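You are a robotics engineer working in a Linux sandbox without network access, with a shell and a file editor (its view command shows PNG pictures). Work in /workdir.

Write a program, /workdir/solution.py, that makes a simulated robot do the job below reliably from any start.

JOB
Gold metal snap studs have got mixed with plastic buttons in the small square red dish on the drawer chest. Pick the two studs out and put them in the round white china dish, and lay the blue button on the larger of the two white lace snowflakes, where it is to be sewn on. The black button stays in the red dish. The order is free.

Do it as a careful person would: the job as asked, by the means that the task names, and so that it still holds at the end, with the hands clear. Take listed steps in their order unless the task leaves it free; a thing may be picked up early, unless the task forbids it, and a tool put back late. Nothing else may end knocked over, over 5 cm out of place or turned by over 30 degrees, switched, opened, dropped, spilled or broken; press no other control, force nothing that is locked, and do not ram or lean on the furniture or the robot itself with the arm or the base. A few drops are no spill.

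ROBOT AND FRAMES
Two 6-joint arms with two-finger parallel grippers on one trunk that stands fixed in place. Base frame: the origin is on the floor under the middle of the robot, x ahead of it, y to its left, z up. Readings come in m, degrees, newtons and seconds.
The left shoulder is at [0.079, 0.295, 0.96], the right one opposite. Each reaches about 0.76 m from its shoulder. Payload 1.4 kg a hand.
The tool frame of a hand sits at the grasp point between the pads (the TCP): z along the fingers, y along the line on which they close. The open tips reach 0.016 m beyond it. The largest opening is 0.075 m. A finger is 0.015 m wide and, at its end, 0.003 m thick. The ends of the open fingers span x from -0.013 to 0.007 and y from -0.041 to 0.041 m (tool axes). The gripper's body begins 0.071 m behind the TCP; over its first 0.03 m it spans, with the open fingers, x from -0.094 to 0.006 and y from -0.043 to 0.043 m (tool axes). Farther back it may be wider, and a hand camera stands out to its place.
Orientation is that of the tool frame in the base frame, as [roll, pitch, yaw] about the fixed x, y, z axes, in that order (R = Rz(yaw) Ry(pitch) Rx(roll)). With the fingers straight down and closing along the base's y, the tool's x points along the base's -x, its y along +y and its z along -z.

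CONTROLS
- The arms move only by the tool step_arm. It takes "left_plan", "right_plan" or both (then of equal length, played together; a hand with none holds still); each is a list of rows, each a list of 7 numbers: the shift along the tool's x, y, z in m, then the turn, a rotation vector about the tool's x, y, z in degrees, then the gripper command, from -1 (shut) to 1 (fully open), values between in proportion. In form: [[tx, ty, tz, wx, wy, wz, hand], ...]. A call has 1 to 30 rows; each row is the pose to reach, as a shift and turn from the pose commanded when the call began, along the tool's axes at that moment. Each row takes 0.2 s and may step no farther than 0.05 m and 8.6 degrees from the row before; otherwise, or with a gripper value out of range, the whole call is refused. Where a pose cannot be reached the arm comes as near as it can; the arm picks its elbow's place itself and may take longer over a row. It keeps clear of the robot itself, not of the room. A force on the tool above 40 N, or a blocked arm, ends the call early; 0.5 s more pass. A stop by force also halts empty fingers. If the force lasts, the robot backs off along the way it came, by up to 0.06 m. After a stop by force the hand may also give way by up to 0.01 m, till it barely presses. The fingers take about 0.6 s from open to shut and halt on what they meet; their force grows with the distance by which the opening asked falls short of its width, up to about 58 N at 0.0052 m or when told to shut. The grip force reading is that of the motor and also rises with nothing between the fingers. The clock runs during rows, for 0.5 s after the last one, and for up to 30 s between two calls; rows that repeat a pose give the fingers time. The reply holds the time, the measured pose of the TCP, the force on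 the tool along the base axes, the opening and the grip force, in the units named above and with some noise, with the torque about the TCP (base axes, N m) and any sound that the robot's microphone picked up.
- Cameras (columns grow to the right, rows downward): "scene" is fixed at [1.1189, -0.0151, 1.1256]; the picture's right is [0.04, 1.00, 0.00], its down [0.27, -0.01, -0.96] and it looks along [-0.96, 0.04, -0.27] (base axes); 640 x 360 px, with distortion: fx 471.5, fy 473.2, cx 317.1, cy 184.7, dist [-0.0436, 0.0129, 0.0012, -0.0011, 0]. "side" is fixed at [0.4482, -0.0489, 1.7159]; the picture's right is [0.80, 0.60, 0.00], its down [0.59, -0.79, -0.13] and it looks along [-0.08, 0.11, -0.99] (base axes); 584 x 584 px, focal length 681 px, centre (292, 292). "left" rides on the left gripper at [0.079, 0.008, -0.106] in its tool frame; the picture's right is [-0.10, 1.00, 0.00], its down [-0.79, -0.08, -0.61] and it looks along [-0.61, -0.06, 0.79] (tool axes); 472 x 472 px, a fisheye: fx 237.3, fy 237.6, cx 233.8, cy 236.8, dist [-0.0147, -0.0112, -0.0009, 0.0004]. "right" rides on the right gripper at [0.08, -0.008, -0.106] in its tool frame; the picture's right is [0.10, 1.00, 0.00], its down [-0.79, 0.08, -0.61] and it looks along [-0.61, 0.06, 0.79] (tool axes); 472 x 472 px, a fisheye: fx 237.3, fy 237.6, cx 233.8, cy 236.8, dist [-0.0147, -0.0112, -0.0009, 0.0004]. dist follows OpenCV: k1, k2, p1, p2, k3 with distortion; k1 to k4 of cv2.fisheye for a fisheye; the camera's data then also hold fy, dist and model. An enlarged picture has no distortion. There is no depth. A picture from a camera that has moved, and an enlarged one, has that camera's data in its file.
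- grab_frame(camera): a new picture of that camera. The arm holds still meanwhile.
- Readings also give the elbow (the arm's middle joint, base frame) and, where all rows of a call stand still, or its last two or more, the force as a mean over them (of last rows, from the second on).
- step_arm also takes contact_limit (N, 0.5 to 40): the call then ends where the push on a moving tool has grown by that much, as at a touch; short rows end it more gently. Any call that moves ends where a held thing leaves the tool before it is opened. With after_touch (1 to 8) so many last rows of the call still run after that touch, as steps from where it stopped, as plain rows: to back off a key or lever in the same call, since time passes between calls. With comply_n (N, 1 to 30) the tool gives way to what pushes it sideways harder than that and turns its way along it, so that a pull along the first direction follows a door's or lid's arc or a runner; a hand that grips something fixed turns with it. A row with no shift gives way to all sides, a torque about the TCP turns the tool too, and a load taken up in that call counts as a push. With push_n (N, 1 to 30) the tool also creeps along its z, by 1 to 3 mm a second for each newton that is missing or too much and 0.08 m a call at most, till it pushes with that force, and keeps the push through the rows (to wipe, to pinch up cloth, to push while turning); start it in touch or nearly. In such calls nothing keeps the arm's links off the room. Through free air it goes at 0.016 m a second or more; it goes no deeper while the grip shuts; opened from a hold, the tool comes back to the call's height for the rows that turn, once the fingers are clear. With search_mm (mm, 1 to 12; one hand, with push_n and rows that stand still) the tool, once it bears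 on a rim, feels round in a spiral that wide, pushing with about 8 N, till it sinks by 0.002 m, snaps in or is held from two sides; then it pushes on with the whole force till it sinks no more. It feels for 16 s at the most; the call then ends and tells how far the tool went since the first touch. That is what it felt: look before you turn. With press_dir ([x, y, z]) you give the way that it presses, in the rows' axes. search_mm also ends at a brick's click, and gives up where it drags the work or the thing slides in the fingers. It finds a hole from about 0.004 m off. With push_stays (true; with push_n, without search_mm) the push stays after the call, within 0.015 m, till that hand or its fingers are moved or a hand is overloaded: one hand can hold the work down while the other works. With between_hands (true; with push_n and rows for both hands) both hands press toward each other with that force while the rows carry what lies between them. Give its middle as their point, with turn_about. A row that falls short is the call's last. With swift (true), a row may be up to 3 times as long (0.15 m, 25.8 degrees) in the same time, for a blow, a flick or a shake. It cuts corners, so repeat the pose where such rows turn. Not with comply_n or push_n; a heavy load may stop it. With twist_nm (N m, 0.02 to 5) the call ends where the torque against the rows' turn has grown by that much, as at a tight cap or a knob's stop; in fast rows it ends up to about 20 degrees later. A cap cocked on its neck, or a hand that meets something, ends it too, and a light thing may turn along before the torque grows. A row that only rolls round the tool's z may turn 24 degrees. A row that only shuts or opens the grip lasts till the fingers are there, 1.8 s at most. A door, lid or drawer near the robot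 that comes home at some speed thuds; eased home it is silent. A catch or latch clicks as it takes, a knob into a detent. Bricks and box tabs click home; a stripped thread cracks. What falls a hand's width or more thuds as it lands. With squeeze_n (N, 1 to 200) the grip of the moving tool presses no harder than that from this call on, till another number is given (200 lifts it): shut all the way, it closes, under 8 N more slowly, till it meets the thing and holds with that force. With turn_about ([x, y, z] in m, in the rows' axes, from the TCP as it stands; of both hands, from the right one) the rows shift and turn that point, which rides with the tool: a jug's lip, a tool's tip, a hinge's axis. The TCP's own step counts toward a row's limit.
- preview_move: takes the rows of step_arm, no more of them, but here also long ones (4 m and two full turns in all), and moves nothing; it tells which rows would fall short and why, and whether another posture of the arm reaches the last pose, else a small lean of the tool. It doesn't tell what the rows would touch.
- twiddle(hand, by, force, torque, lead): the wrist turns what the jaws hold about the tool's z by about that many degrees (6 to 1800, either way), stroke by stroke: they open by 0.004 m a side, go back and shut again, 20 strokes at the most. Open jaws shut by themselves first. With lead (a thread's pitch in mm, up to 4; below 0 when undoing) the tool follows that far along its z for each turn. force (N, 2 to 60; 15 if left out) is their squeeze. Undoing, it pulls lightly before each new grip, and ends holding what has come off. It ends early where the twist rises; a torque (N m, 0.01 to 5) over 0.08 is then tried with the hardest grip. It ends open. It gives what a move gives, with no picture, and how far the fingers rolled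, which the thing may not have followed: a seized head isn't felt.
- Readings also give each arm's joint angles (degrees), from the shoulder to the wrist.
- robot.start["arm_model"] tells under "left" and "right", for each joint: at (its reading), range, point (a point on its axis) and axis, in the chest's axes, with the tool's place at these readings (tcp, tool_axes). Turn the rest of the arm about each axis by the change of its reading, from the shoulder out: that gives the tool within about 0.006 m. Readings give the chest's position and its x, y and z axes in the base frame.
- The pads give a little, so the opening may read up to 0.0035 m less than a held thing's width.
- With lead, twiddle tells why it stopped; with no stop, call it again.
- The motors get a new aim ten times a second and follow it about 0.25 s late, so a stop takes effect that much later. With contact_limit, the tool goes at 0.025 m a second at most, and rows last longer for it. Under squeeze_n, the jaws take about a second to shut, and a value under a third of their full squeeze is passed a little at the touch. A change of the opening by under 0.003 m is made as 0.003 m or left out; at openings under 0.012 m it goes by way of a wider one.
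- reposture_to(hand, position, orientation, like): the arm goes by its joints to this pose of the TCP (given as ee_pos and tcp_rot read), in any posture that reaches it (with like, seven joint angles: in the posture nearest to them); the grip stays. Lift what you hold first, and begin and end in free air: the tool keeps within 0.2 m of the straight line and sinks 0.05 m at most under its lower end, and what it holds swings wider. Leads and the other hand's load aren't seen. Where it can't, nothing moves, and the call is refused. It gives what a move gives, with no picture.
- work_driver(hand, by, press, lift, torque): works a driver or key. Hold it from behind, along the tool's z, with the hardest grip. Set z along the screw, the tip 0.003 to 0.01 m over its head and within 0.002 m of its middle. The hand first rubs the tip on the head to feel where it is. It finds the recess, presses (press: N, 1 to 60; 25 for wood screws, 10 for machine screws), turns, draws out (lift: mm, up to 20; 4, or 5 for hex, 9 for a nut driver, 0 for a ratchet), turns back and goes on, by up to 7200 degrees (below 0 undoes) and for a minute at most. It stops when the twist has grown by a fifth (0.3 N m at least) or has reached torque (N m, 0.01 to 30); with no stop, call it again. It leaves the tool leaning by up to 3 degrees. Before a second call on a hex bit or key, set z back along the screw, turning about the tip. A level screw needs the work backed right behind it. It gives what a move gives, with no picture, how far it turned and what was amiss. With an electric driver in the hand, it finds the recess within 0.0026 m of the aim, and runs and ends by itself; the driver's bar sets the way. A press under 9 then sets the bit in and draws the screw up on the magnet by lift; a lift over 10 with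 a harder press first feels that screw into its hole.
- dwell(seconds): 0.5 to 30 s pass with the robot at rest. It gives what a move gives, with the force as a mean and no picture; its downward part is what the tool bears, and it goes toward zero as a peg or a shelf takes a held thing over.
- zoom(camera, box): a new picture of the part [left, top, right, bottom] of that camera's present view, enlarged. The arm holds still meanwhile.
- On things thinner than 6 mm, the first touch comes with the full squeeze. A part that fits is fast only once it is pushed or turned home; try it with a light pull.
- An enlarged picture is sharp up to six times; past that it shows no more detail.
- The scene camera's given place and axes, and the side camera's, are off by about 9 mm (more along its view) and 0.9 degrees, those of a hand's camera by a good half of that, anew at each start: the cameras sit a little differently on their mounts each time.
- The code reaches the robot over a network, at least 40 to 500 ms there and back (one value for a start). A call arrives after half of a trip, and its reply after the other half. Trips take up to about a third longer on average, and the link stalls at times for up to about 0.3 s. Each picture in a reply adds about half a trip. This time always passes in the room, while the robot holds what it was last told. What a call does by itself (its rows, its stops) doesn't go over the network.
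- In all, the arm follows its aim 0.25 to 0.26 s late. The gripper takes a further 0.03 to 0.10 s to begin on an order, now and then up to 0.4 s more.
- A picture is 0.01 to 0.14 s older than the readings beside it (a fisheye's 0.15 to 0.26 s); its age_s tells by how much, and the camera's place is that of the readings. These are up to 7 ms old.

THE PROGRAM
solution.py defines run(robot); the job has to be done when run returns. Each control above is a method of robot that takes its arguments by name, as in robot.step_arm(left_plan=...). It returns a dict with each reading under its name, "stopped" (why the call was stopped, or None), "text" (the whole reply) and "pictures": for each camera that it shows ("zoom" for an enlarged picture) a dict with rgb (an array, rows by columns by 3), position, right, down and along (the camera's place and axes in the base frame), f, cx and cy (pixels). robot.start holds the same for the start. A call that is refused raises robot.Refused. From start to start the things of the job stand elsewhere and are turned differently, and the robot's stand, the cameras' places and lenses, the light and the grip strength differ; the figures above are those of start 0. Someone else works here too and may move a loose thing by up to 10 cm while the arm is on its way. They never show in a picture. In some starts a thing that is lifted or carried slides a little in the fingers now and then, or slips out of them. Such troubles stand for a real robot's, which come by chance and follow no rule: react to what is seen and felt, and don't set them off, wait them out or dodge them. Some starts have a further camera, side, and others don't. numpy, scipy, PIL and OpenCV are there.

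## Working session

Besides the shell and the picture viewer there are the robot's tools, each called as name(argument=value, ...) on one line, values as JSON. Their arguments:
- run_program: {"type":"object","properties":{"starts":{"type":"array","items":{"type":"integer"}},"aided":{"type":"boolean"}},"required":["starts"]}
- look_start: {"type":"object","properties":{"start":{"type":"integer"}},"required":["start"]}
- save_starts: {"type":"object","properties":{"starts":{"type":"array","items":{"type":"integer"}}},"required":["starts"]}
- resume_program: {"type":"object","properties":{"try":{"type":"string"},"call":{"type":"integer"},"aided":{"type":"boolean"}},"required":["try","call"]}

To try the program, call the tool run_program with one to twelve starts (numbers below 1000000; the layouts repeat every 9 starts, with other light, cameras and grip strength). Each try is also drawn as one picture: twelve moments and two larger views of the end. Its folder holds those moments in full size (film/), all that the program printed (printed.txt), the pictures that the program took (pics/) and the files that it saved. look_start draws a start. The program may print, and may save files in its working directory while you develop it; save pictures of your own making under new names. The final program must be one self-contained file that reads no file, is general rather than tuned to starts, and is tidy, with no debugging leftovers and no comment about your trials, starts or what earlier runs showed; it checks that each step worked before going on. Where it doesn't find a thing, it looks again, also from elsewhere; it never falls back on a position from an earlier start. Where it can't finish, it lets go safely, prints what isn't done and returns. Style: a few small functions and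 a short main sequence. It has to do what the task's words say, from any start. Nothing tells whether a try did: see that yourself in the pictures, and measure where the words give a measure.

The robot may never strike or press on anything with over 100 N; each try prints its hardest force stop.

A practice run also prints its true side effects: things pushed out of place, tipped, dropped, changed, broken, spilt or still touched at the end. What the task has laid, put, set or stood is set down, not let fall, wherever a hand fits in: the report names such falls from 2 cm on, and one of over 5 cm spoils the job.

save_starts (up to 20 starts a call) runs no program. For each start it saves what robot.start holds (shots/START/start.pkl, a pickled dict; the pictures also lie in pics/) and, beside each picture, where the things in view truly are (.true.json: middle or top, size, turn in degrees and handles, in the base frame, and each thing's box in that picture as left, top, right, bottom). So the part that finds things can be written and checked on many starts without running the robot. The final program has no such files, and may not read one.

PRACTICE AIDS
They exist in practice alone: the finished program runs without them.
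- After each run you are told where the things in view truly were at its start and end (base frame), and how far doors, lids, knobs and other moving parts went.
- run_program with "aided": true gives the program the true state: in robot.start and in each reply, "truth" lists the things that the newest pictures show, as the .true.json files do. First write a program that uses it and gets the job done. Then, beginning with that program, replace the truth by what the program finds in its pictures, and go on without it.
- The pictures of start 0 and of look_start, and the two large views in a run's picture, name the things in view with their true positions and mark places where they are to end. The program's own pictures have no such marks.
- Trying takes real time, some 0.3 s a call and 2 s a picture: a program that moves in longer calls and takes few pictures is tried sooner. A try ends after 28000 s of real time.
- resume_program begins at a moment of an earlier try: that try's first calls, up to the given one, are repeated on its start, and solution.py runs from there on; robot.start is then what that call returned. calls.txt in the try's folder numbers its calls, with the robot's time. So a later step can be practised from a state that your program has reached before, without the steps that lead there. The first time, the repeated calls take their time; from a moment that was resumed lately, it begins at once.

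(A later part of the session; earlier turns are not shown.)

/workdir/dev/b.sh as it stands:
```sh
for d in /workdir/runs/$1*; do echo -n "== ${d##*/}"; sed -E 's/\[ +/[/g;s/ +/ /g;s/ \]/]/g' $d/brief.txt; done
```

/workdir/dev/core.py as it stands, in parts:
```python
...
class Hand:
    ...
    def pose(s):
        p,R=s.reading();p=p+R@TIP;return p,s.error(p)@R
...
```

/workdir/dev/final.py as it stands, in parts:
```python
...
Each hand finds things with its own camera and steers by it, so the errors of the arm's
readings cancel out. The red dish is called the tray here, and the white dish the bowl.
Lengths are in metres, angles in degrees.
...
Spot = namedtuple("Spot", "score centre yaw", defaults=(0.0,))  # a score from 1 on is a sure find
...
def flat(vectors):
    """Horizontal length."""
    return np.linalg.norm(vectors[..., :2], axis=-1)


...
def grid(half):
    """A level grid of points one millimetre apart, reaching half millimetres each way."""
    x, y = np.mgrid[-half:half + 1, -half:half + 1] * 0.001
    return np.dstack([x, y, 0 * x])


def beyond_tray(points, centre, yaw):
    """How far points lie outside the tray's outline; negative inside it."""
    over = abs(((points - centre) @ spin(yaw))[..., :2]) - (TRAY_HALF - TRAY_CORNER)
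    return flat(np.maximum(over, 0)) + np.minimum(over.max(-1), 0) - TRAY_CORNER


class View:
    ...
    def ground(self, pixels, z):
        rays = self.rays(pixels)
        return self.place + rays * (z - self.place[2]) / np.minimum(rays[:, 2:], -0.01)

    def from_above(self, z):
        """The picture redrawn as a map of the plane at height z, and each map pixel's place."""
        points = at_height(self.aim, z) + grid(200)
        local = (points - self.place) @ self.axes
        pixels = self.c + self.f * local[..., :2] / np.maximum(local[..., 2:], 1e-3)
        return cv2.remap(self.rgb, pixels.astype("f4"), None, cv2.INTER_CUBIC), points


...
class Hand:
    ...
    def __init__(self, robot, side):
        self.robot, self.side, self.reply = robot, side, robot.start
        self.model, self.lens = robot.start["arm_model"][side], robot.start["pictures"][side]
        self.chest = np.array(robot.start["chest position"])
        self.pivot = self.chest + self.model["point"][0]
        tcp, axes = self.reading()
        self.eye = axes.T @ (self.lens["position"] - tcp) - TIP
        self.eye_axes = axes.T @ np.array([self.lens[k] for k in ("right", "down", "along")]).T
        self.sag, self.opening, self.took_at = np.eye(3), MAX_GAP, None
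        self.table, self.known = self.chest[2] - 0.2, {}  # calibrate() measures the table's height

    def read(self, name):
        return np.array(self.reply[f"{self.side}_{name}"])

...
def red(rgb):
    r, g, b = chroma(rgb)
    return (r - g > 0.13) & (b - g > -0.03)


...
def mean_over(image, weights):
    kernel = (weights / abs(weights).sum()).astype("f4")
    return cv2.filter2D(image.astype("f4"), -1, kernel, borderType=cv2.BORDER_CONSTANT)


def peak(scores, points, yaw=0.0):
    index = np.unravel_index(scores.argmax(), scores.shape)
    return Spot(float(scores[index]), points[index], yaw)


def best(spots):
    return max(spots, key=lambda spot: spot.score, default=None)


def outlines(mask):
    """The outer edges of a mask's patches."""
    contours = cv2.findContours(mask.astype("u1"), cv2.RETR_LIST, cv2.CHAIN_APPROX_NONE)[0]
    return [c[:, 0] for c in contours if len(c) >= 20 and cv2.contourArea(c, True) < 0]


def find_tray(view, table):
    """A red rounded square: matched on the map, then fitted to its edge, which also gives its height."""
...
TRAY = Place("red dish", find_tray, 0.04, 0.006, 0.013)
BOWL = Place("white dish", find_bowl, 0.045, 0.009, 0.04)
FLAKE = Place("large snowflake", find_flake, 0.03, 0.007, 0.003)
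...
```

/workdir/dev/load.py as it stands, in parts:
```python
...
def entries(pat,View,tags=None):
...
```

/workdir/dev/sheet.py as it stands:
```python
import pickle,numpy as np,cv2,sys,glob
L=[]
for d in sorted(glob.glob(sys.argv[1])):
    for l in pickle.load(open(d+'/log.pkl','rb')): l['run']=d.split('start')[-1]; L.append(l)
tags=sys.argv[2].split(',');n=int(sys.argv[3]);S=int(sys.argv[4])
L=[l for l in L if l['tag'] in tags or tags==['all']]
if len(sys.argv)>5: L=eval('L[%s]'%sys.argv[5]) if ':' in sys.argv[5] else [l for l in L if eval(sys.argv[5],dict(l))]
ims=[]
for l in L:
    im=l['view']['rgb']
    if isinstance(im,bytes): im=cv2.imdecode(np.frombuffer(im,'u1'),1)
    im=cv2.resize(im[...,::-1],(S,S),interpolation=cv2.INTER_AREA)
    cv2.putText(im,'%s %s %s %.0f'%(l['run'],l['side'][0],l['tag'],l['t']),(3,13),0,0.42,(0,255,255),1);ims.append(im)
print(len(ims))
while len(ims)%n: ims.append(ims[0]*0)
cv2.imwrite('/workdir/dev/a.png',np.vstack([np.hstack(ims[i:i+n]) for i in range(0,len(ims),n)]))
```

View /workdir/dev/a.png

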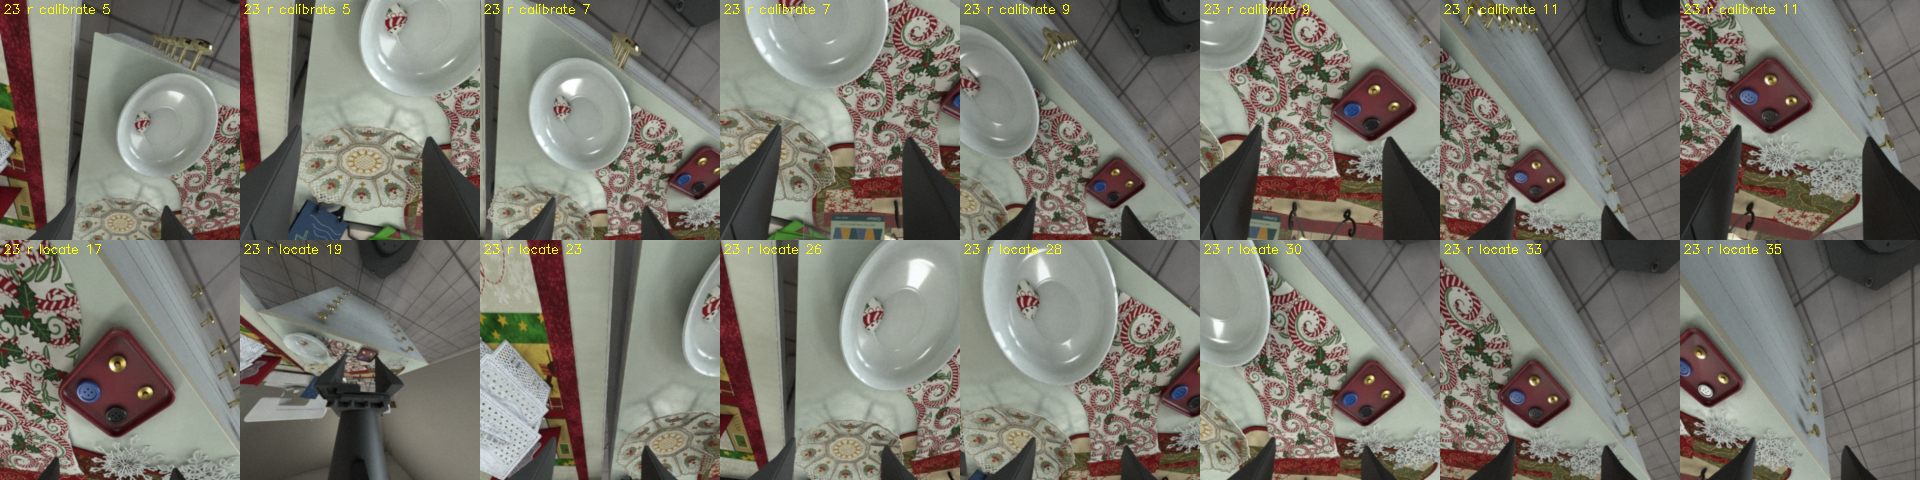

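```bash
cd /workdir && cat > dev/ed.py <<'E'
class F:
    def __init__(s,p='dev/final.py'): s.p=p;s.s=open(p).read()
    def rep(s,a,b):
        assert s.s.count(a)==1,(s.s.count(a),a)
        s.s=s.s.replace(a,b)
    def between(s,a,b,new):
        i=s.s.index(a);j=s.s.index(b,i) if b else len(s.s);s.s=s.s[:i]+new+s.s[j:]
    def save(s):
        open(s.p,'w').write(s.s);open('solution.py','w').write(open('dev/final.py').read()+open('dev/tail.py').read())
E
python - <<'E'
import sys;sys.path.insert(0,'dev')
from ed import F
f=F()
f.between('def find_tray','def find_bowl','''def find_tray(view, table):
    """A red rounded square: matched on the map, then fitted to its edge, which also gives its height."""
    matches = []
    for z in table + TRAY.rim + np.array([-0.012, 0, 0.012]):
        image, points = view.from_above(z)
        mask = red(image)
        for yaw in range(0, 90, 10):
            out = beyond_tray(grid(70), 0, yaw)
            contrast = mean_over(mask, abs(out + 0.006) < 0.004) - mean_over(mask, abs(out - 0.006) < 0.004)
            matches.append(peak(contrast, points, yaw))
    rough = best(matches)
    if rough.score < 0.5:
        return rough
    edge = np.vstack(outlines(red(view.rgb)))
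    edge = edge[abs(beyond_tray(view.ground(edge, rough.centre[2]), *rough[1:])) < 0.006]

    def misfit(pose):  # the outline is the rim on the far side and the wall's foot on the near side
        sections = [beyond_tray(view.ground(edge, pose[2] - down), pose[:3], pose[3]) for down in (0.001, 0.008)]
        return np.min(sections, 0) / 0.0007

    guess, play = np.r_[rough.centre, rough.yaw], np.array([0.025, 0.025, 0.025, 20])
    fit = least_squares(misfit, guess, loss="cauchy", x_scale=play, bounds=(guess - play, guess + play))
    spokes = view.ground(edge[abs(fit.fun) < 2], fit.x[2]) - fit.x[:3]
    covered = len(set(np.degrees(np.arctan2(spokes[:, 1], spokes[:, 0])) // 3)) / 120
    return Spot(rough.score * covered / 0.5, fit.x[:3], fit.x[3])


''')
f.save()
E
cat > dev/t7.py <<'E'
import sys,time,re,glob,pickle;sys.path.insert(0,'dev')
from final import *
from load import entries
from collections import defaultdict
np.set_printoptions(precision=2,suppress=True,linewidth=200)
S=defaultdict(list);pat=sys.argv[1];which=sys.argv[2].split(',')
for d in sorted(glob.glob(pat)):
    R=defaultdict(list)
    for k,(l,v) in enumerate(entries(d,View,['calibrate','locate','count','carry'])):
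        for p in(TRAY,BOWL,FLAKE):
            if p.find.__name__[5:] not in which or (p is BOWL and l['side']=='left') or (p is FLAKE and l['side']=='right'): continue
            t0=time.time();s=p.find(v,l['table']);dt=time.time()-t0
            R[p.name,l['side']].append((s,l['tag'],v.aim))
    for (n,side),r in R.items():
        ref=best(x[0] for x in r)
        for s,tag,aim in r:
            ok=flat(s.centre-ref.centre)<0.035
            if not ok: S[n,'false'].append(s.score)
            if flat(aim-ref.centre)<0.03 and tag!='calibrate': S[n,'aimed '+('carry' if tag=='carry' else 'hover')].append(s.score if ok else -1)
            if n=='red dish' and ok and tag=='locate' and s.score>1: S[n,'z'].append(round(s.centre[2]*1000-13))
for k in sorted(S): print(k,len(S[k]),np.sort(S[k])[-8:] if k[1]=='false' else S[k] if k[1]=='z' else np.sort(S[k])[:16])
print(dt)
E
python dev/t7.py 'runs/007_*' tray,bowl,flake
```

```text
('large snowflake', 'aimed carry') 12 [0.75 0.8  0.9  0.94 1.75 1.84 1.87 1.98 2.03 2.08 2.11 2.28]
('large snowflake', 'aimed hover') 8 [1.39 1.51 1.53 1.63 1.75 1.81 1.82 1.85]
('large snowflake', 'false') 25 [0.4  0.42 0.42 0.43 0.46 0.5  0.52 0.54]
('red dish', 'aimed hover') 24 [1.74 1.74 1.79 1.81 1.89 1.9  1.9  1.91 1.91 1.91 1.92 1.93 1.93 1.95 1.95 1.96]
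('red dish', 'false') 71 [0.48 0.48 0.49 0.49 0.5  0.5  0.5  0.51]
('red dish', 'z') 25 [753, 753, 753, 755, 755, 762, 754, 757, 762, 748, 750, 752, 762, 756, 756, 760, 760, 760, 759, 758, 760, 760, 759, 757, 757]
('white dish', 'aimed carry') 22 [0.76 0.84 0.91 0.93 0.97 1.02 1.11 1.21 1.21 1.29 1.39 1.42 1.43 1.45 1.45 1.46]
('white dish', 'aimed hover') 9 [1.21 1.4  1.42 1.45 1.46 1.54 1.55 1.57 1.59]
('white dish', 'false') 43 [0.63 0.64 0.64 0.69 0.71 0.73 0.75 0.81]
0.27939414978027344
```

run_program(starts=[23,26,27,28,29,30,31,32])

```text
start 23: the program ran to its end; ended at 212 s after 185 calls; force stops 0; side effects: none; picture: runs/008_start23/film.png
truly, at the start (base frame, m): snap stud middle [0.432, 0.028, 0.767], turned -90.0 degrees; bead dish middle [0.462, -0.196, 0.78], turned 100.0 degrees; snap stud middle [0.432, -0.008, 0.767], turned -90.0 degrees; button middle [0.468, -0.008, 0.767], turned -90.0 degrees; large lace snowflake middle [0.47, 0.191, 0.763], turned -78.0 degrees; stud dish middle [0.45, 0.01, 0.767], turned -90.0 degrees; button middle [0.468, 0.028, 0.766], turned -90.0 degrees; christmas stocking middle [0.55, -0.061, 0.762], its own corners [[0.562, 0.169, 0.763], [0.432, -0.215, 0.766], [0.731, -0.004, 0.763], [0.643, 0.124, 0.764]], 100% lying open; small lace snowflake middle [0.516, 0.096, 0.763], turned -85.0 degrees; top chest drawer middle [0.568, 0.03, 0.684], slid to 0.0 (shut 0.0, open 0.344); lace bowl middle [0.68, -0.191, 0.778], turned -78.0 degrees
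truly, at the end (base frame, m): snap stud middle [0.477, -0.194, 0.771], turned -100.0 degrees; bead dish middle [0.462, -0.196, 0.78], turned 100.0 degrees; snap stud middle [0.453, -0.2, 0.771], turned -119.0 degrees; button middle [0.468, 0.191, 0.767], turned -103.0 degrees; large lace snowflake middle [0.47, 0.191, 0.763], turned -78.0 degrees; small lace snowflake middle [0.516, 0.096, 0.763], turned -85.0 degrees; lace house middle [0.574, -0.493, 0.813], turned -57.0 degrees; button middle [0.469, 0.027, 0.766], turned -90.0 degrees; stud dish middle [0.452, 0.009, 0.767], turned -91.0 degrees; table runner middle [0.493, -0.555, 0.746], its own corners [[0.04, -0.378, 0.746], [0.04, -0.74, 0.746], [0.946, -0.74, 0.746], [0.946, -0.362, 0.746]], 100% lying open; christmas stocking middle [0.55, -0.061, 0.762], its own corners [[0.562, 0.169, 0.763], [0.433, -0.215, 0.766], [0.731, -0.004, 0.763], [0.643, 0.124, 0.764]], 100% lying open; lace card middle [0.698, -0.464, 0.819], turned -90.0 degrees; lace bowl middle [0.68, -0.191, 0.778], turned -78.0 degrees
truly, parts that move: top chest drawer slides from 0 (shut) to 344 (open) mm: 0 at the start, 0 to 0 on the way, 0 at the end; second chest drawer slides from 0 (shut) to 344 (open) mm: 0 at the start, 0 to 0 on the way, 0 at the end; third chest drawer slides from 0 (shut) to 344 (open) mm: 0 at the start, 0 to 0 on the way, 0 at the end

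start 26: the program ran to its end; ended at 255 s after 175 calls; force stops 0; side effects: none; picture: runs/008_start26/film.png
truly, at the start (base frame, m): snap stud middle [0.432, -0.022, 0.766], turned -90.0 degrees; bead dish middle [0.464, -0.243, 0.78], turned -82.0 degrees; snap stud middle [0.432, -0.058, 0.767], turned -90.0 degrees; button middle [0.468, -0.058, 0.766], turned -90.0 degrees; large lace snowflake middle [0.47, 0.141, 0.763], turned -78.0 degrees; stud dish middle [0.45, -0.04, 0.766], turned -90.0 degrees; button middle [0.468, -0.022, 0.766], turned -90.0 degrees; christmas stocking middle [0.55, -0.111, 0.762], its own corners [[0.562, 0.119, 0.763], [0.43, -0.266, 0.762], [0.731, -0.054, 0.763], [0.643, 0.074, 0.764]], 100% lying open; small lace snowflake middle [0.516, 0.045, 0.763], turned -85.0 degrees; lace bowl middle [0.68, -0.241, 0.778], turned -78.0 degrees; top chest drawer middle [0.568, -0.02, 0.684], slid to 0.0 (shut 0.0, open 0.344)
truly, at the end (base frame, m): snap stud middle [0.455, -0.245, 0.771], turned -95.0 degrees; bead dish middle [0.463, -0.243, 0.78], turned -82.0 degrees; snap stud middle [0.475, -0.242, 0.771], turned -113.0 degrees; button middle [0.47, 0.142, 0.767], turned -28.0 degrees; large lace snowflake middle [0.47, 0.141, 0.763], turned -78.0 degrees; stud dish middle [0.449, -0.043, 0.767], turned -89.0 degrees; button middle [0.467, -0.024, 0.766], turned -89.0 degrees; christmas stocking middle [0.55, -0.111, 0.762], its own corners [[0.562, 0.119, 0.763], [0.43, -0.266, 0.762], [0.731, -0.054, 0.763], [0.643, 0.074, 0.764]], 100% lying open; small lace snowflake middle [0.516, 0.045, 0.763], turned -85.0 degrees; lace house middle [0.574, -0.543, 0.813], turned -57.0 degrees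; table runner middle [0.493, -0.605, 0.746], its own corners [[0.04, -0.428, 0.746], [0.04, -0.79, 0.746], [0.946, -0.79, 0.746], [0.946, -0.412, 0.746]], 100% lying open; lace bowl middle [0.68, -0.241, 0.778], turned -78.0 degrees
truly, parts that move: top chest drawer slides from 0 (shut) to 344 (open) mm: 0 at the start, 0 to 0 on the way, 0 at the end; second chest drawer slides from 0 (shut) to 344 (open) mm: 0 at the start, 0 to 0 on the way, 0 at the end; third chest drawer slides from 0 (shut) to 344 (open) mm: 0 at the start, 0 to 0 on the way, 0 at the end; fourth chest drawer slides from 0 (shut) to 344 (open) mm: 0 at the start, 0 to 0 on the way, 0 at the end

start 27: the program ran to its end; ended at 328 s after 282 calls; force stops 0; side effects: none; picture: runs/008_start27/film.png
truly, at the start (base frame, m): snap stud middle [0.432, 0.078, 0.767], turned -90.0 degrees; bead dish middle [0.447, -0.167, 0.78], turned -96.0 degrees; snap stud middle [0.432, 0.042, 0.767], turned -90.0 degrees; button middle [0.468, 0.042, 0.767], turned -90.0 degrees; large lace snowflake middle [0.47, 0.241, 0.763], turned -78.0 degrees; stud dish middle [0.45, 0.06, 0.767], turned -90.0 degrees; button middle [0.468, 0.078, 0.766], turned -90.0 degrees; small lace snowflake middle [0.516, 0.146, 0.763], turned -85.0 degrees; christmas stocking middle [0.55, -0.01, 0.762], its own corners [[0.562, 0.219, 0.763], [0.434, -0.162, 0.761], [0.731, 0.046, 0.763], [0.643, 0.174, 0.764]], 100% lying open; top chest drawer middle [0.568, 0.08, 0.684], slid to 0.0 (shut 0.0, open 0.344)
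truly, at the end (base frame, m): snap stud middle [0.449, -0.17, 0.771], turned -124.0 degrees; bead dish middle [0.447, -0.167, 0.78], turned -97.0 degrees; snap stud middle [0.432, -0.176, 0.771], turned 80.0 degrees; button middle [0.463, 0.242, 0.767], turned -179.0 degrees; large lace snowflake middle [0.47, 0.243, 0.763], turned -78.0 degrees; small lace snowflake middle [0.521, 0.153, 0.763], turned -82.0 degrees; button middle [0.477, 0.098, 0.766], turned -104.0 degrees; stud dish middle [0.454, 0.082, 0.766], turned -103.0 degrees; lace house middle [0.574, -0.443, 0.813], turned -57.0 degrees; table runner middle [0.493, -0.505, 0.746], its own corners [[0.04, -0.328, 0.746], [0.04, -0.69, 0.746], [0.946, -0.69, 0.746], [0.946, -0.312, 0.746]], 100% lying open; lace card middle [0.698, -0.414, 0.819], turned -90.0 degrees; christmas stocking middle [0.55, -0.011, 0.762], its own corners [[0.562, 0.219, 0.763], [0.434, -0.162, 0.761], [0.731, 0.047, 0.763], [0.641, 0.173, 0.764]], 100% lying open
truly, parts that move: top chest drawer slides from 0 (shut) to 344 (open) mm: 0 at the start, 0 to 0 on the way, 0 at the end; second chest drawer slides from 0 (shut) to 344 (open) mm: 0 at the start, 0 to 0 on the way, 0 at the end; third chest drawer slides from 0 (shut) to 344 (open) mm: 0 at the start, 0 to 0 on the way, 0 at the end

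start 28: the program ran to its end; ended at 257 s after 212 calls; force stops 0; side effects: none; picture: runs/008_start28/film.png
truly, at the start (base frame, m): snap stud middle [0.432, 0.028, 0.767], turned -90.0 degrees; bead dish middle [0.46, -0.198, 0.78], turned 158.0 degrees; snap stud middle [0.432, -0.008, 0.767], turned -90.0 degrees; button middle [0.468, -0.008, 0.767], turned -90.0 degrees; large lace snowflake middle [0.47, 0.191, 0.763], turned -78.0 degrees; stud dish middle [0.45, 0.01, 0.767], turned -90.0 degrees; button middle [0.468, 0.028, 0.766], turned -90.0 degrees; small lace snowflake middle [0.516, 0.095, 0.763], turned -85.0 degrees; christmas stocking middle [0.55, -0.061, 0.762], its own corners [[0.562, 0.169, 0.763], [0.431, -0.216, 0.762], [0.731, -0.004, 0.763], [0.643, 0.124, 0.764]], 100% lying open; top chest drawer middle [0.568, 0.03, 0.684], slid to 0.0 (shut 0.0, open 0.344); lace bowl middle [0.68, -0.191, 0.778], turned -78.0 degrees
truly, at the end (base frame, m): snap stud middle [0.47, -0.196, 0.771], turned -171.0 degrees; bead dish middle [0.46, -0.198, 0.78], turned 158.0 degrees; snap stud middle [0.444, -0.205, 0.771], turned -121.0 degrees; button middle [0.465, 0.193, 0.767], turned -102.0 degrees; large lace snowflake middle [0.469, 0.192, 0.763], turned -77.0 degrees; small lace snowflake middle [0.516, 0.095, 0.763], turned -85.0 degrees; button middle [0.469, 0.03, 0.766], turned -89.0 degrees; lace house middle [0.574, -0.493, 0.813], turned -57.0 degrees; stud dish middle [0.45, 0.011, 0.767], turned -89.0 degrees; table runner middle [0.493, -0.555, 0.746], its own corners [[0.04, -0.378, 0.746], [0.04, -0.74, 0.746], [0.946, -0.74, 0.746], [0.946, -0.362, 0.746]], 100% lying open; christmas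 stocking middle [0.55, -0.061, 0.762], its own corners [[0.562, 0.169, 0.763], [0.431, -0.216, 0.762], [0.731, -0.004, 0.763], [0.643, 0.124, 0.764]], 100% lying open; lace card middle [0.698, -0.464, 0.819], turned -90.0 degrees; lace bowl middle [0.68, -0.191, 0.778], turned -78.0 degrees
truly, parts that move: top chest drawer slides from 0 (shut) to 344 (open) mm: 0 at the start, 0 to 0 on the way, 0 at the end; second chest drawer slides from 0 (shut) to 344 (open) mm: 0 at the start, 0 to 0 on the way, 0 at the end; third chest drawer slides from 0 (shut) to 344 (open) mm: 0 at the start, 0 to 0 on the way, 0 at the end

start 29: the program ran to its end; ended at 238 s after 176 calls; force stops 0; side effects: none; picture: runs/008_start29/film.png
truly, at the start (base frame, m): snap stud middle [0.382, 0.028, 0.767], turned -90.0 degrees; bead dish middle [0.408, -0.201, 0.78], turned 67.0 degrees; snap stud middle [0.382, -0.008, 0.767], turned -90.0 degrees; button middle [0.418, -0.008, 0.767], turned -90.0 degrees; large lace snowflake middle [0.42, 0.191, 0.763], turned -78.0 degrees; button middle [0.418, 0.028, 0.766], turned -90.0 degrees; stud dish middle [0.4, 0.01, 0.767], turned -90.0 degrees; small lace snowflake middle [0.466, 0.095, 0.763], turned -85.0 degrees; christmas stocking middle [0.5, -0.061, 0.762], its own corners [[0.512, 0.169, 0.763], [0.381, -0.214, 0.763], [0.681, -0.004, 0.763], [0.593, 0.124, 0.764]], 100% lying open; lace bowl middle [0.63, -0.191, 0.778], turned -78.0 degrees; top chest drawer middle [0.518, 0.03, 0.684], slid to 0.0 (shut 0.0, open 0.344); tumbler ruler middle [0.683, 0.151, 0.859], turned -62.0 degrees; quilted placemat middle [0.63, 0.127, 0.761], its own corners [[0.422, 0.275, 0.762], [0.564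, -0.104, 0.762], [0.849, -0.018, 0.762], [0.694, 0.36, 0.762]], 100% lying open; wrought easel middle [0.697, 0.154, 0.887], turned -62.0 degrees
truly, at the end (base frame, m): snap stud middle [0.414, -0.202, 0.771], turned -157.0 degrees; bead dish middle [0.408, -0.201, 0.78], turned 67.0 degrees; snap stud middle [0.392, -0.207, 0.771], turned -169.0 degrees; button middle [0.424, 0.19, 0.767], turned -106.0 degrees; large lace snowflake middle [0.419, 0.191, 0.763], turned -78.0 degrees; small lace snowflake middle [0.466, 0.095, 0.763], turned -85.0 degrees; lace house middle [0.524, -0.493, 0.813], turned -57.0 degrees; button middle [0.415, 0.028, 0.766], turned -89.0 degrees; table runner middle [0.443, -0.555, 0.746], its own corners [[-0.01, -0.377, 0.746], [-0.01, -0.74, 0.746], [0.896, -0.74, 0.746], [0.896, -0.362, 0.746]], 100% lying open; stud dish middle [0.396, 0.01, 0.766], turned -90.0 degrees; christmas stocking middle [0.5, -0.061, 0.762], its own corners [[0.512, 0.169, 0.763], [0.382, -0.215, 0.763], [0.681, -0.004, 0.763], [0.593, 0.124, 0.764]], 100% lying open; lace card middle [0.648, -0.464, 0.819], turned -90.0 degrees; lace bowl middle [0.63, -0.191, 0.778], turned -78.0 degrees; tumbler ruler middle [0.683, 0.151, 0.859], turned -62.0 degrees; quilted placemat middle [0.63, 0.127, 0.761], its own corners [[0.422, 0.275, 0.762], [0.564, -0.104, 0.762], [0.849, -0.018, 0.762], [0.694, 0.36, 0.762]], 100% lying open; wrought easel middle [0.697, 0.154, 0.887], turned -62.0 degrees
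truly, parts that move: top chest drawer slides from 0 (shut) to 344 (open) mm: 0 at the start, 0 to 0 on the way, 0 at the end; second chest drawer slides from 0 (shut) to 344 (open) mm: 0 at the start, 0 to 0 on the way, 0 at the end; third chest drawer slides from 0 (shut) to 344 (open) mm: 0 at the start, 0 to 0 on the way, 0 at the end

start 30: the program ran to its end; ended at 279 s after 167 calls; force stops 0; side effects: none; picture: runs/008_start30/film.png
truly, at the start (base frame, m): snap stud middle [0.432, 0.028, 0.767], turned -90.0 degrees; bead dish middle [0.448, -0.206, 0.78], turned -4.0 degrees; snap stud middle [0.432, -0.008, 0.767], turned -90.0 degrees; button middle [0.468, -0.008, 0.767], turned -90.0 degrees; large lace snowflake middle [0.47, 0.191, 0.763], turned -78.0 degrees; stud dish middle [0.45, 0.01, 0.767], turned -90.0 degrees; button middle [0.468, 0.028, 0.766], turned -90.0 degrees; christmas stocking middle [0.55, -0.06, 0.762], its own corners [[0.562, 0.169, 0.763], [0.434, -0.212, 0.761], [0.731, -0.004, 0.763], [0.643, 0.124, 0.764]], 100% lying open; small lace snowflake middle [0.516, 0.096, 0.763], turned -85.0 degrees; top chest drawer middle [0.568, 0.03, 0.684], slid to 0.0 (shut 0.0, open 0.344); lace bowl middle [0.68, -0.191, 0.778], turned -78.0 degrees
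truly, at the end (base frame, m): snap stud middle [0.453, -0.204, 0.771], turned -141.0 degrees; bead dish middle [0.448, -0.204, 0.78], turned -6.0 degrees; snap stud middle [0.429, -0.21, 0.77], turned -177.0 degrees; button middle [0.465, 0.193, 0.767], turned -100.0 degrees; large lace snowflake middle [0.47, 0.191, 0.763], turned -78.0 degrees; small lace snowflake middle [0.516, 0.096, 0.763], turned -85.0 degrees; button middle [0.465, 0.033, 0.766], turned -91.0 degrees; lace house middle [0.574, -0.493, 0.813], turned -57.0 degrees; stud dish middle [0.446, 0.016, 0.766], turned -92.0 degrees; table runner middle [0.493, -0.555, 0.746], its own corners [[0.04, -0.378, 0.746], [0.04, -0.74, 0.746], [0.946, -0.74, 0.746], [0.946, -0.362, 0.746]], 100% lying open; christmas stocking middle [0.55, -0.06, 0.762], its own corners [[0.562, 0.169, 0.763], [0.434, -0.209, 0.761], [0.731, -0.004, 0.763], [0.643, 0.124, 0.764]], 100% lying open; lace card middle [0.698, -0.464, 0.819], turned -90.0 degrees; lace bowl middle [0.68, -0.191, 0.778], turned -78.0 degrees
truly, parts that move: top chest drawer slides from 0 (shut) to 344 (open) mm: 0 at the start, 0 to 0 on the way, 0 at the end; second chest drawer slides from 0 (shut) to 344 (open) mm: 0 at the start, 0 to 0 on the way, 0 at the end; third chest drawer slides from 0 (shut) to 344 (open) mm: 0 at the start, 0 to 0 on the way, 0 at the end

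start 31: the program ran to its end; ended at 233 s after 175 calls; force stops 0; side effects: none; picture: runs/008_start31/film.png
truly, at the start (base frame, m): snap stud middle [0.432, -0.022, 0.767], turned -90.0 degrees; bead dish middle [0.473, -0.259, 0.78], turned -176.0 degrees; snap stud middle [0.432, -0.058, 0.767], turned -90.0 degrees; button middle [0.468, -0.058, 0.767], turned -90.0 degrees; large lace snowflake middle [0.47, 0.141, 0.763], turned -78.0 degrees; button middle [0.468, -0.022, 0.766], turned -90.0 degrees; stud dish middle [0.45, -0.04, 0.767], turned -90.0 degrees; small lace snowflake middle [0.516, 0.045, 0.763], turned -85.0 degrees; christmas stocking middle [0.55, -0.111, 0.762], its own corners [[0.562, 0.119, 0.763], [0.431, -0.266, 0.762], [0.731, -0.054, 0.763], [0.643, 0.074, 0.764]], 100% lying open; lace bowl middle [0.68, -0.241, 0.778], turned -78.0 degrees; top chest drawer middle [0.568, -0.02, 0.684], slid to 0.0 (shut 0.0, open 0.344); tumbler ruler middle [0.733, 0.101, 0.859], turned -62.0 degrees; quilted placemat middle [0.68, 0.077, 0.761], its own corners [[0.472, 0.225, 0.762], [0.614, -0.154, 0.762], [0.899, -0.068, 0.762], [0.744, 0.31, 0.762]], 100% lying open
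truly, at the end (base frame, m): snap stud middle [0.48, -0.259, 0.771], turned -87.0 degrees; bead dish middle [0.473, -0.259, 0.78], turned -177.0 degrees; snap stud middle [0.458, -0.261, 0.771], turned -90.0 degrees; button middle [0.472, 0.14, 0.767], turned -110.0 degrees; large lace snowflake middle [0.47, 0.141, 0.763], turned -78.0 degrees; stud dish middle [0.452, -0.041, 0.767], turned -90.0 degrees; button middle [0.47, -0.023, 0.766], turned -89.0 degrees; christmas stocking middle [0.55, -0.111, 0.762], its own corners [[0.562, 0.119, 0.763], [0.432, -0.267, 0.762], [0.731, -0.054, 0.763], [0.643, 0.074, 0.764]], 100% lying open; small lace snowflake middle [0.516, 0.045, 0.763], turned -85.0 degrees; lace house middle [0.574, -0.543, 0.813], turned -57.0 degrees; table runner middle [0.493, -0.605, 0.746], its own corners [[0.04, -0.428, 0.746], [0.04, -0.79, 0.746], [0.946, -0.79, 0.746], [0.946, -0.412, 0.746]], 100% lying open; lace bowl middle [0.68, -0.241, 0.778], turned -78.0 degrees
truly, parts that move: top chest drawer slides from 0 (shut) to 344 (open) mm: 0 at the start, 0 to 0 on the way, 0 at the end; second chest drawer slides from 0 (shut) to 344 (open) mm: 0 at the start, 0 to 0 on the way, 0 at the end; third chest drawer slides from 0 (shut) to 344 (open) mm: 0 at the start, 0 to 0 on the way, 0 at the end; fourth chest drawer slides from 0 (shut) to 344 (open) mm: 0 at the start, 0 to 0 on the way, 0 at the end

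start 32: the program ran to its end; ended at 617 s after 465 calls; force stops 0; side effects: none; picture: runs/008_start32/film.png
truly, at the start (base frame, m): snap stud middle [0.432, 0.028, 0.767], turned -90.0 degrees; bead dish middle [0.462, -0.196, 0.78], turned 99.0 degrees; snap stud middle [0.432, -0.008, 0.767], turned -90.0 degrees; button middle [0.468, -0.008, 0.767], turned -90.0 degrees; large lace snowflake middle [0.47, 0.191, 0.763], turned -78.0 degrees; stud dish middle [0.45, 0.01, 0.767], turned -90.0 degrees; button middle [0.468, 0.028, 0.766], turned -90.0 degrees; christmas stocking middle [0.55, -0.061, 0.762], its own corners [[0.562, 0.169, 0.763], [0.432, -0.215, 0.766], [0.731, -0.004, 0.763], [0.643, 0.124, 0.764]], 100% lying open; small lace snowflake middle [0.516, 0.095, 0.763], turned -85.0 degrees; lace bowl middle [0.68, -0.191, 0.778], turned -78.0 degrees; top chest drawer middle [0.568, 0.03, 0.684], slid to 0.0 (shut 0.0, open 0.344)
truly, at the end (base frame, m): snap stud middle [0.471, -0.194, 0.771], turned -86.0 degrees; bead dish middle [0.462, -0.195, 0.78], turned 99.0 degrees; snap stud middle [0.412, 0.035, 0.766], turned -136.0 degrees; button middle [0.468, 0.192, 0.767], turned -91.0 degrees; large lace snowflake middle [0.47, 0.191, 0.763], turned -78.0 degrees; small lace snowflake middle [0.516, 0.095, 0.763], turned -85.0 degrees; lace house middle [0.574, -0.493, 0.813], turned -57.0 degrees; button middle [0.453, 0.016, 0.766], turned -102.0 degrees; stud dish middle [0.432, 0.0, 0.767], turned -107.0 degrees; table runner middle [0.493, -0.555, 0.746], its own corners [[0.04, -0.378, 0.746], [0.04, -0.74, 0.746], [0.946, -0.74, 0.746], [0.946, -0.362, 0.746]], 100% lying open; christmas stocking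 middle [0.55, -0.061, 0.762], its own corners [[0.562, 0.169, 0.763], [0.432, -0.215, 0.766], [0.731, -0.003, 0.763], [0.641, 0.123, 0.764]], 100% lying open; lace card middle [0.698, -0.464, 0.819], turned -90.0 degrees; lace bowl middle [0.68, -0.191, 0.778], turned -78.0 degrees
truly, parts that move: top chest drawer slides from 0 (shut) to 344 (open) mm: 0 at the start, 0 to 0 on the way, 0 at the end; second chest drawer slides from 0 (shut) to 344 (open) mm: 0 at the start, 0 to 0 on the way, 0 at the end; third chest drawer slides from 0 (shut) to 344 (open) mm: 0 at the start, 0 to 0 on the way, 0 at the end
Not done: a stud is missing from the white dish.
```

```bash
cd /workdir && sed -i "s/sed -E '/sed -E 's\/carry \\\\[[^]]*\\\\]\/carry\/;s\/pick True \/\/;/" dev/b.sh; sh dev/b.sh '008_start2[78]' | cut -c1-230;sh dev/b.sh '008_start32' | cut -c1-230; grep -h '# pick' runs/008_start{23,26,29,30,31}/notes.txt | cut -c12- | paste -s; python dev/sheet.py 'runs/008_start*' touch 8 240 'run in("27","28","32")'
```

```text
== 008_start27
 right table 745 sag [1.2 3.7 -3.1] eye [68.9 -7.5 -122.8] | n=0 | 
 t23 loose 1.46 [430.5 98.7 767.9] 0 | yaw-35 lean15 op21 | shut z769.6 g0.0 | rel [3.6 1.6 2.4] g21.1 | n=0 | 
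 t53 loose 1.44 [451.1 108.5 767.9] 0 | yaw-45 lean20 op16 | pick False rel None g16.2 | n=0 | 
 t68 loose 1.46 [451.5 108.5 767.9] 0 | yaw-50 lean20 op17 | pick False rel None g16.7 | n=0 | 
 t82 loose 1.51 [449.5 112.2 767.9] 0 | yaw-45 lean20 op16 | pick False rel None g16.2 | n=0 | 
 t97 loose 1.50 [451.4 106.3 767.9] 0 | yaw-45 lean20 op17 | shut z773.8 g0.0 | rel [3.7 -0.2 -5.9] g17.0 | n=0 | 
 t126 loose 1.44 [452.4 110.5 767.9] 0 | yaw-45 lean20 op20 | pick False rel None g21.3 | n=0 | 
 t141 loose 1.53 [450.3 113.5 767.9] 0 | yaw-45 lean20 op20 | pick False rel None g20.5 | n=0 | 
 t158 loose 1.53 [451.1 107. 767.9] 0 | yaw-45 lean20 op21 | shut z771.5 g11.6 | rel [4.1 4.2 -2.5] g11.6 | carry g11.6 | rel z771.4 F1.0 | n=1 | 
 t209 loose 1.36 [432.9 71.7 771.5] 0 | yaw-50 lean10 op21 | shut z768.0 g11.6 | STOP 229.2 rise stopped in row 3 (right hand): the held thing left [442.3 62.7 775.5] | rel [2.7 -2. -0.6] g3.8 | carry g3.8 | rel z770.3 F3.4 | n=2 
 left table 757 sag [-0.9 0.3 1.2] eye [76.6 13.9 -123.3] | n=0 | 
 t282 loose 1.53 [478.4 47.4 763.4] 0 | yaw105 lean10 op27 | shut z766.2 g20.5 | rel [3.1 -1.3 -5.7] g20.5 | carry g20.5 | rel z765.9 F1.5 | n=1 | n=1
== 008_start28
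 right table 754 sag [-0.9 2. 0.7] eye [79.3 -3.1 -127.4] | n=0 | 
 t25 loose 1.38 [433.9 37.7 762.8] 0 | yaw-30 lean10 op21 | shut z768.9 g7.8 | rel z771.2 F1.3 | rel [4.9 1. 2.] g20.7 | n=0 | 
 t68 loose 1.38 [436.1 41.7 762.8] 0 | yaw50 lean10 op20 | shut z766.8 g11.5 | rel [2.5 -0.4 0.8] g8.1 | carry g8.1 | rel z771.9 F0.2 | n=1 | 
 t120 loose 1.19 [431. 1.3 766.8] 0 | yaw5 lean10 op20 | shut z766.1 g11.8 | rel [2.5 1. -0.9] g11.8 | carry g11.8 | rel z769.4 F1.5 | n=2 | 
 left table 762 sag [0.3 -1.8 -0.4] eye [77.9 4.8 -131.9] | n=0 | 
 t202 loose 1.53 [474. -9.9 761.5] 0 | yaw35 lean15 op28 | shut z765.0 g21.1 | rel [1.2 -0.8 -1.7] g21.1 | carry g20.7 | rel z764.4 F2.6 | n=1 | n=1
== 008_start32
 right table 747 sag [-0.9 4.5 2.] eye [75. -9.8 -116.9] | n=0 | 
 t31 loose 1.19 [429.7 9.9 767.9] 0 | yaw-0 lean10 op21 | shut z767.4 g11.5 | rel [2.6 -0.9 -2.8] g11.5 | STOP 61.8 rise stopped in row 4 (right hand): the held thing left [426.9 8.7 814.3] | LOST 63.6 carry | carry None g0.0 | n=
 t71 loose 1.17 [428.5 45.3 767.4] 0 | yaw-30 lean10 op20 | shut z767.8 g11.8 | rel [3.1 1.5 -2.3] g11.8 | carry g11.8 | rel z772.0 F4.4 | n=1 | 
 t135 loose 1.03 [423. 18.5 767.8] 0 | yaw-40 lean10 op21 | shut z768.5 g0.0 | rel [3.7 0.5 -4.2] g21.0 | n=1 | 
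 t172 loose 1.41 [417.7 33. 767.8] 0 | yaw-40 lean10 op16 | STOP 204.3 pick stopped in row 2 (right hand): the held thing left [425.9 31.1 769.6] | shut z769.6 g0.0 | rel [2.5 -0.4 -4.6] g16.0 | n=1 | 
 t217 loose 1.21 [420.7 35.7 767.8] 0 | yaw-40 lean10 op18 | shut z768.3 g0.0 | rel [3.8 0.7 -4.3] g18.0 | n=1 | 
 t260 loose 1.04 [417.7 38.2 767.8] 0 | yaw-40 lean10 op16 | STOP 286.9 pick stopped in row 1 (right hand): the held thing left [424.4 35.4 769.5] | shut z769.5 g0.0 | rel [3.8 1.6 -4.6] g16.0 | n=1 | 
 t300 loose 1.32 [413.4 39.4 767.8] 0 | yaw-40 lean10 op16 | shut z768.5 g0.0 | rel [3.2 0.4 -4.3] g16.0 | n=1 | 
 t342 loose 1.14 [418.4 41.4 767.8] 0 | yaw-60 lean10 op16 | shut z768.1 g0.0 | rel [2. 0.7 -3.8] g16.0 | n=1 | 
 t383 loose 1.00 [415.4 51.4 767.8] 0 | yaw-95 lean10 op16 | shut z768.0 g0.0 | rel [1.9 0.8 -5.] g16.0 | n=1 | 
 t427 loose 1.07 [413.9 63.7 767.8] 0 | yaw-110 lean10 op16 | shut z768.0 g0.0 | rel [1.9 -0.2 -3.8] g16.0 | n=1 | 
 t474 loose 1.40 [422.9 66.1 767.8] 0 | yaw-45 lean10 op19 | shut z767.5 g14.7 | LOST 520.7 rise [425.6 50.8 795.6] | rel [4.3 -0.1 -3.1] g0.0 | carry None g0.0 | n=1 | 
 left table 766 sag [1.5 -2.5 -2.3] eye [79.5 10.8 -127.5] | n=0 | 
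 t559 loose 1.54 [444.5 -21.8 763.9] 0 | yaw5 lean10 op29 | shut z766.4 g20.8 | rel [2.1 -1. 1.2] g20.8 | carry g20.8 | rel z768.0 F1.1 | n=1 | n=1
 rel [ 4.  -0.5  2.3] g8.0	 rel [ 2.1  0.2 -0.2] g11.9	 rel [ 2.3 -2.  -0.1] g21.0	 rel [ 1.8 -0.7  0.4] g11.8	 rel [ 2.6 -0.1  0.2] g11.8	 rel [1.7 0.8 0.6] g20.7	 rel [ 2.   1.2 -1.4] g11.8	 rel [ 1.8  2.  -1.8] g11.6	 rel [ 5.2 -1.6 -0.6] g21.1	 rel [ 3.8  0.1 -1.1] g11.9	 rel [ 2.5  0.9 -1.1] g11.6	 rel [ 1.9 -0.9 -0.4] g21.1	 rel [ 3.5  1.  -1.7] g11.7	 rel [ 1.4  0.1 -1.5] g11.7	 rel [ 2.6 -1.1  0.1] g21.1
26
```

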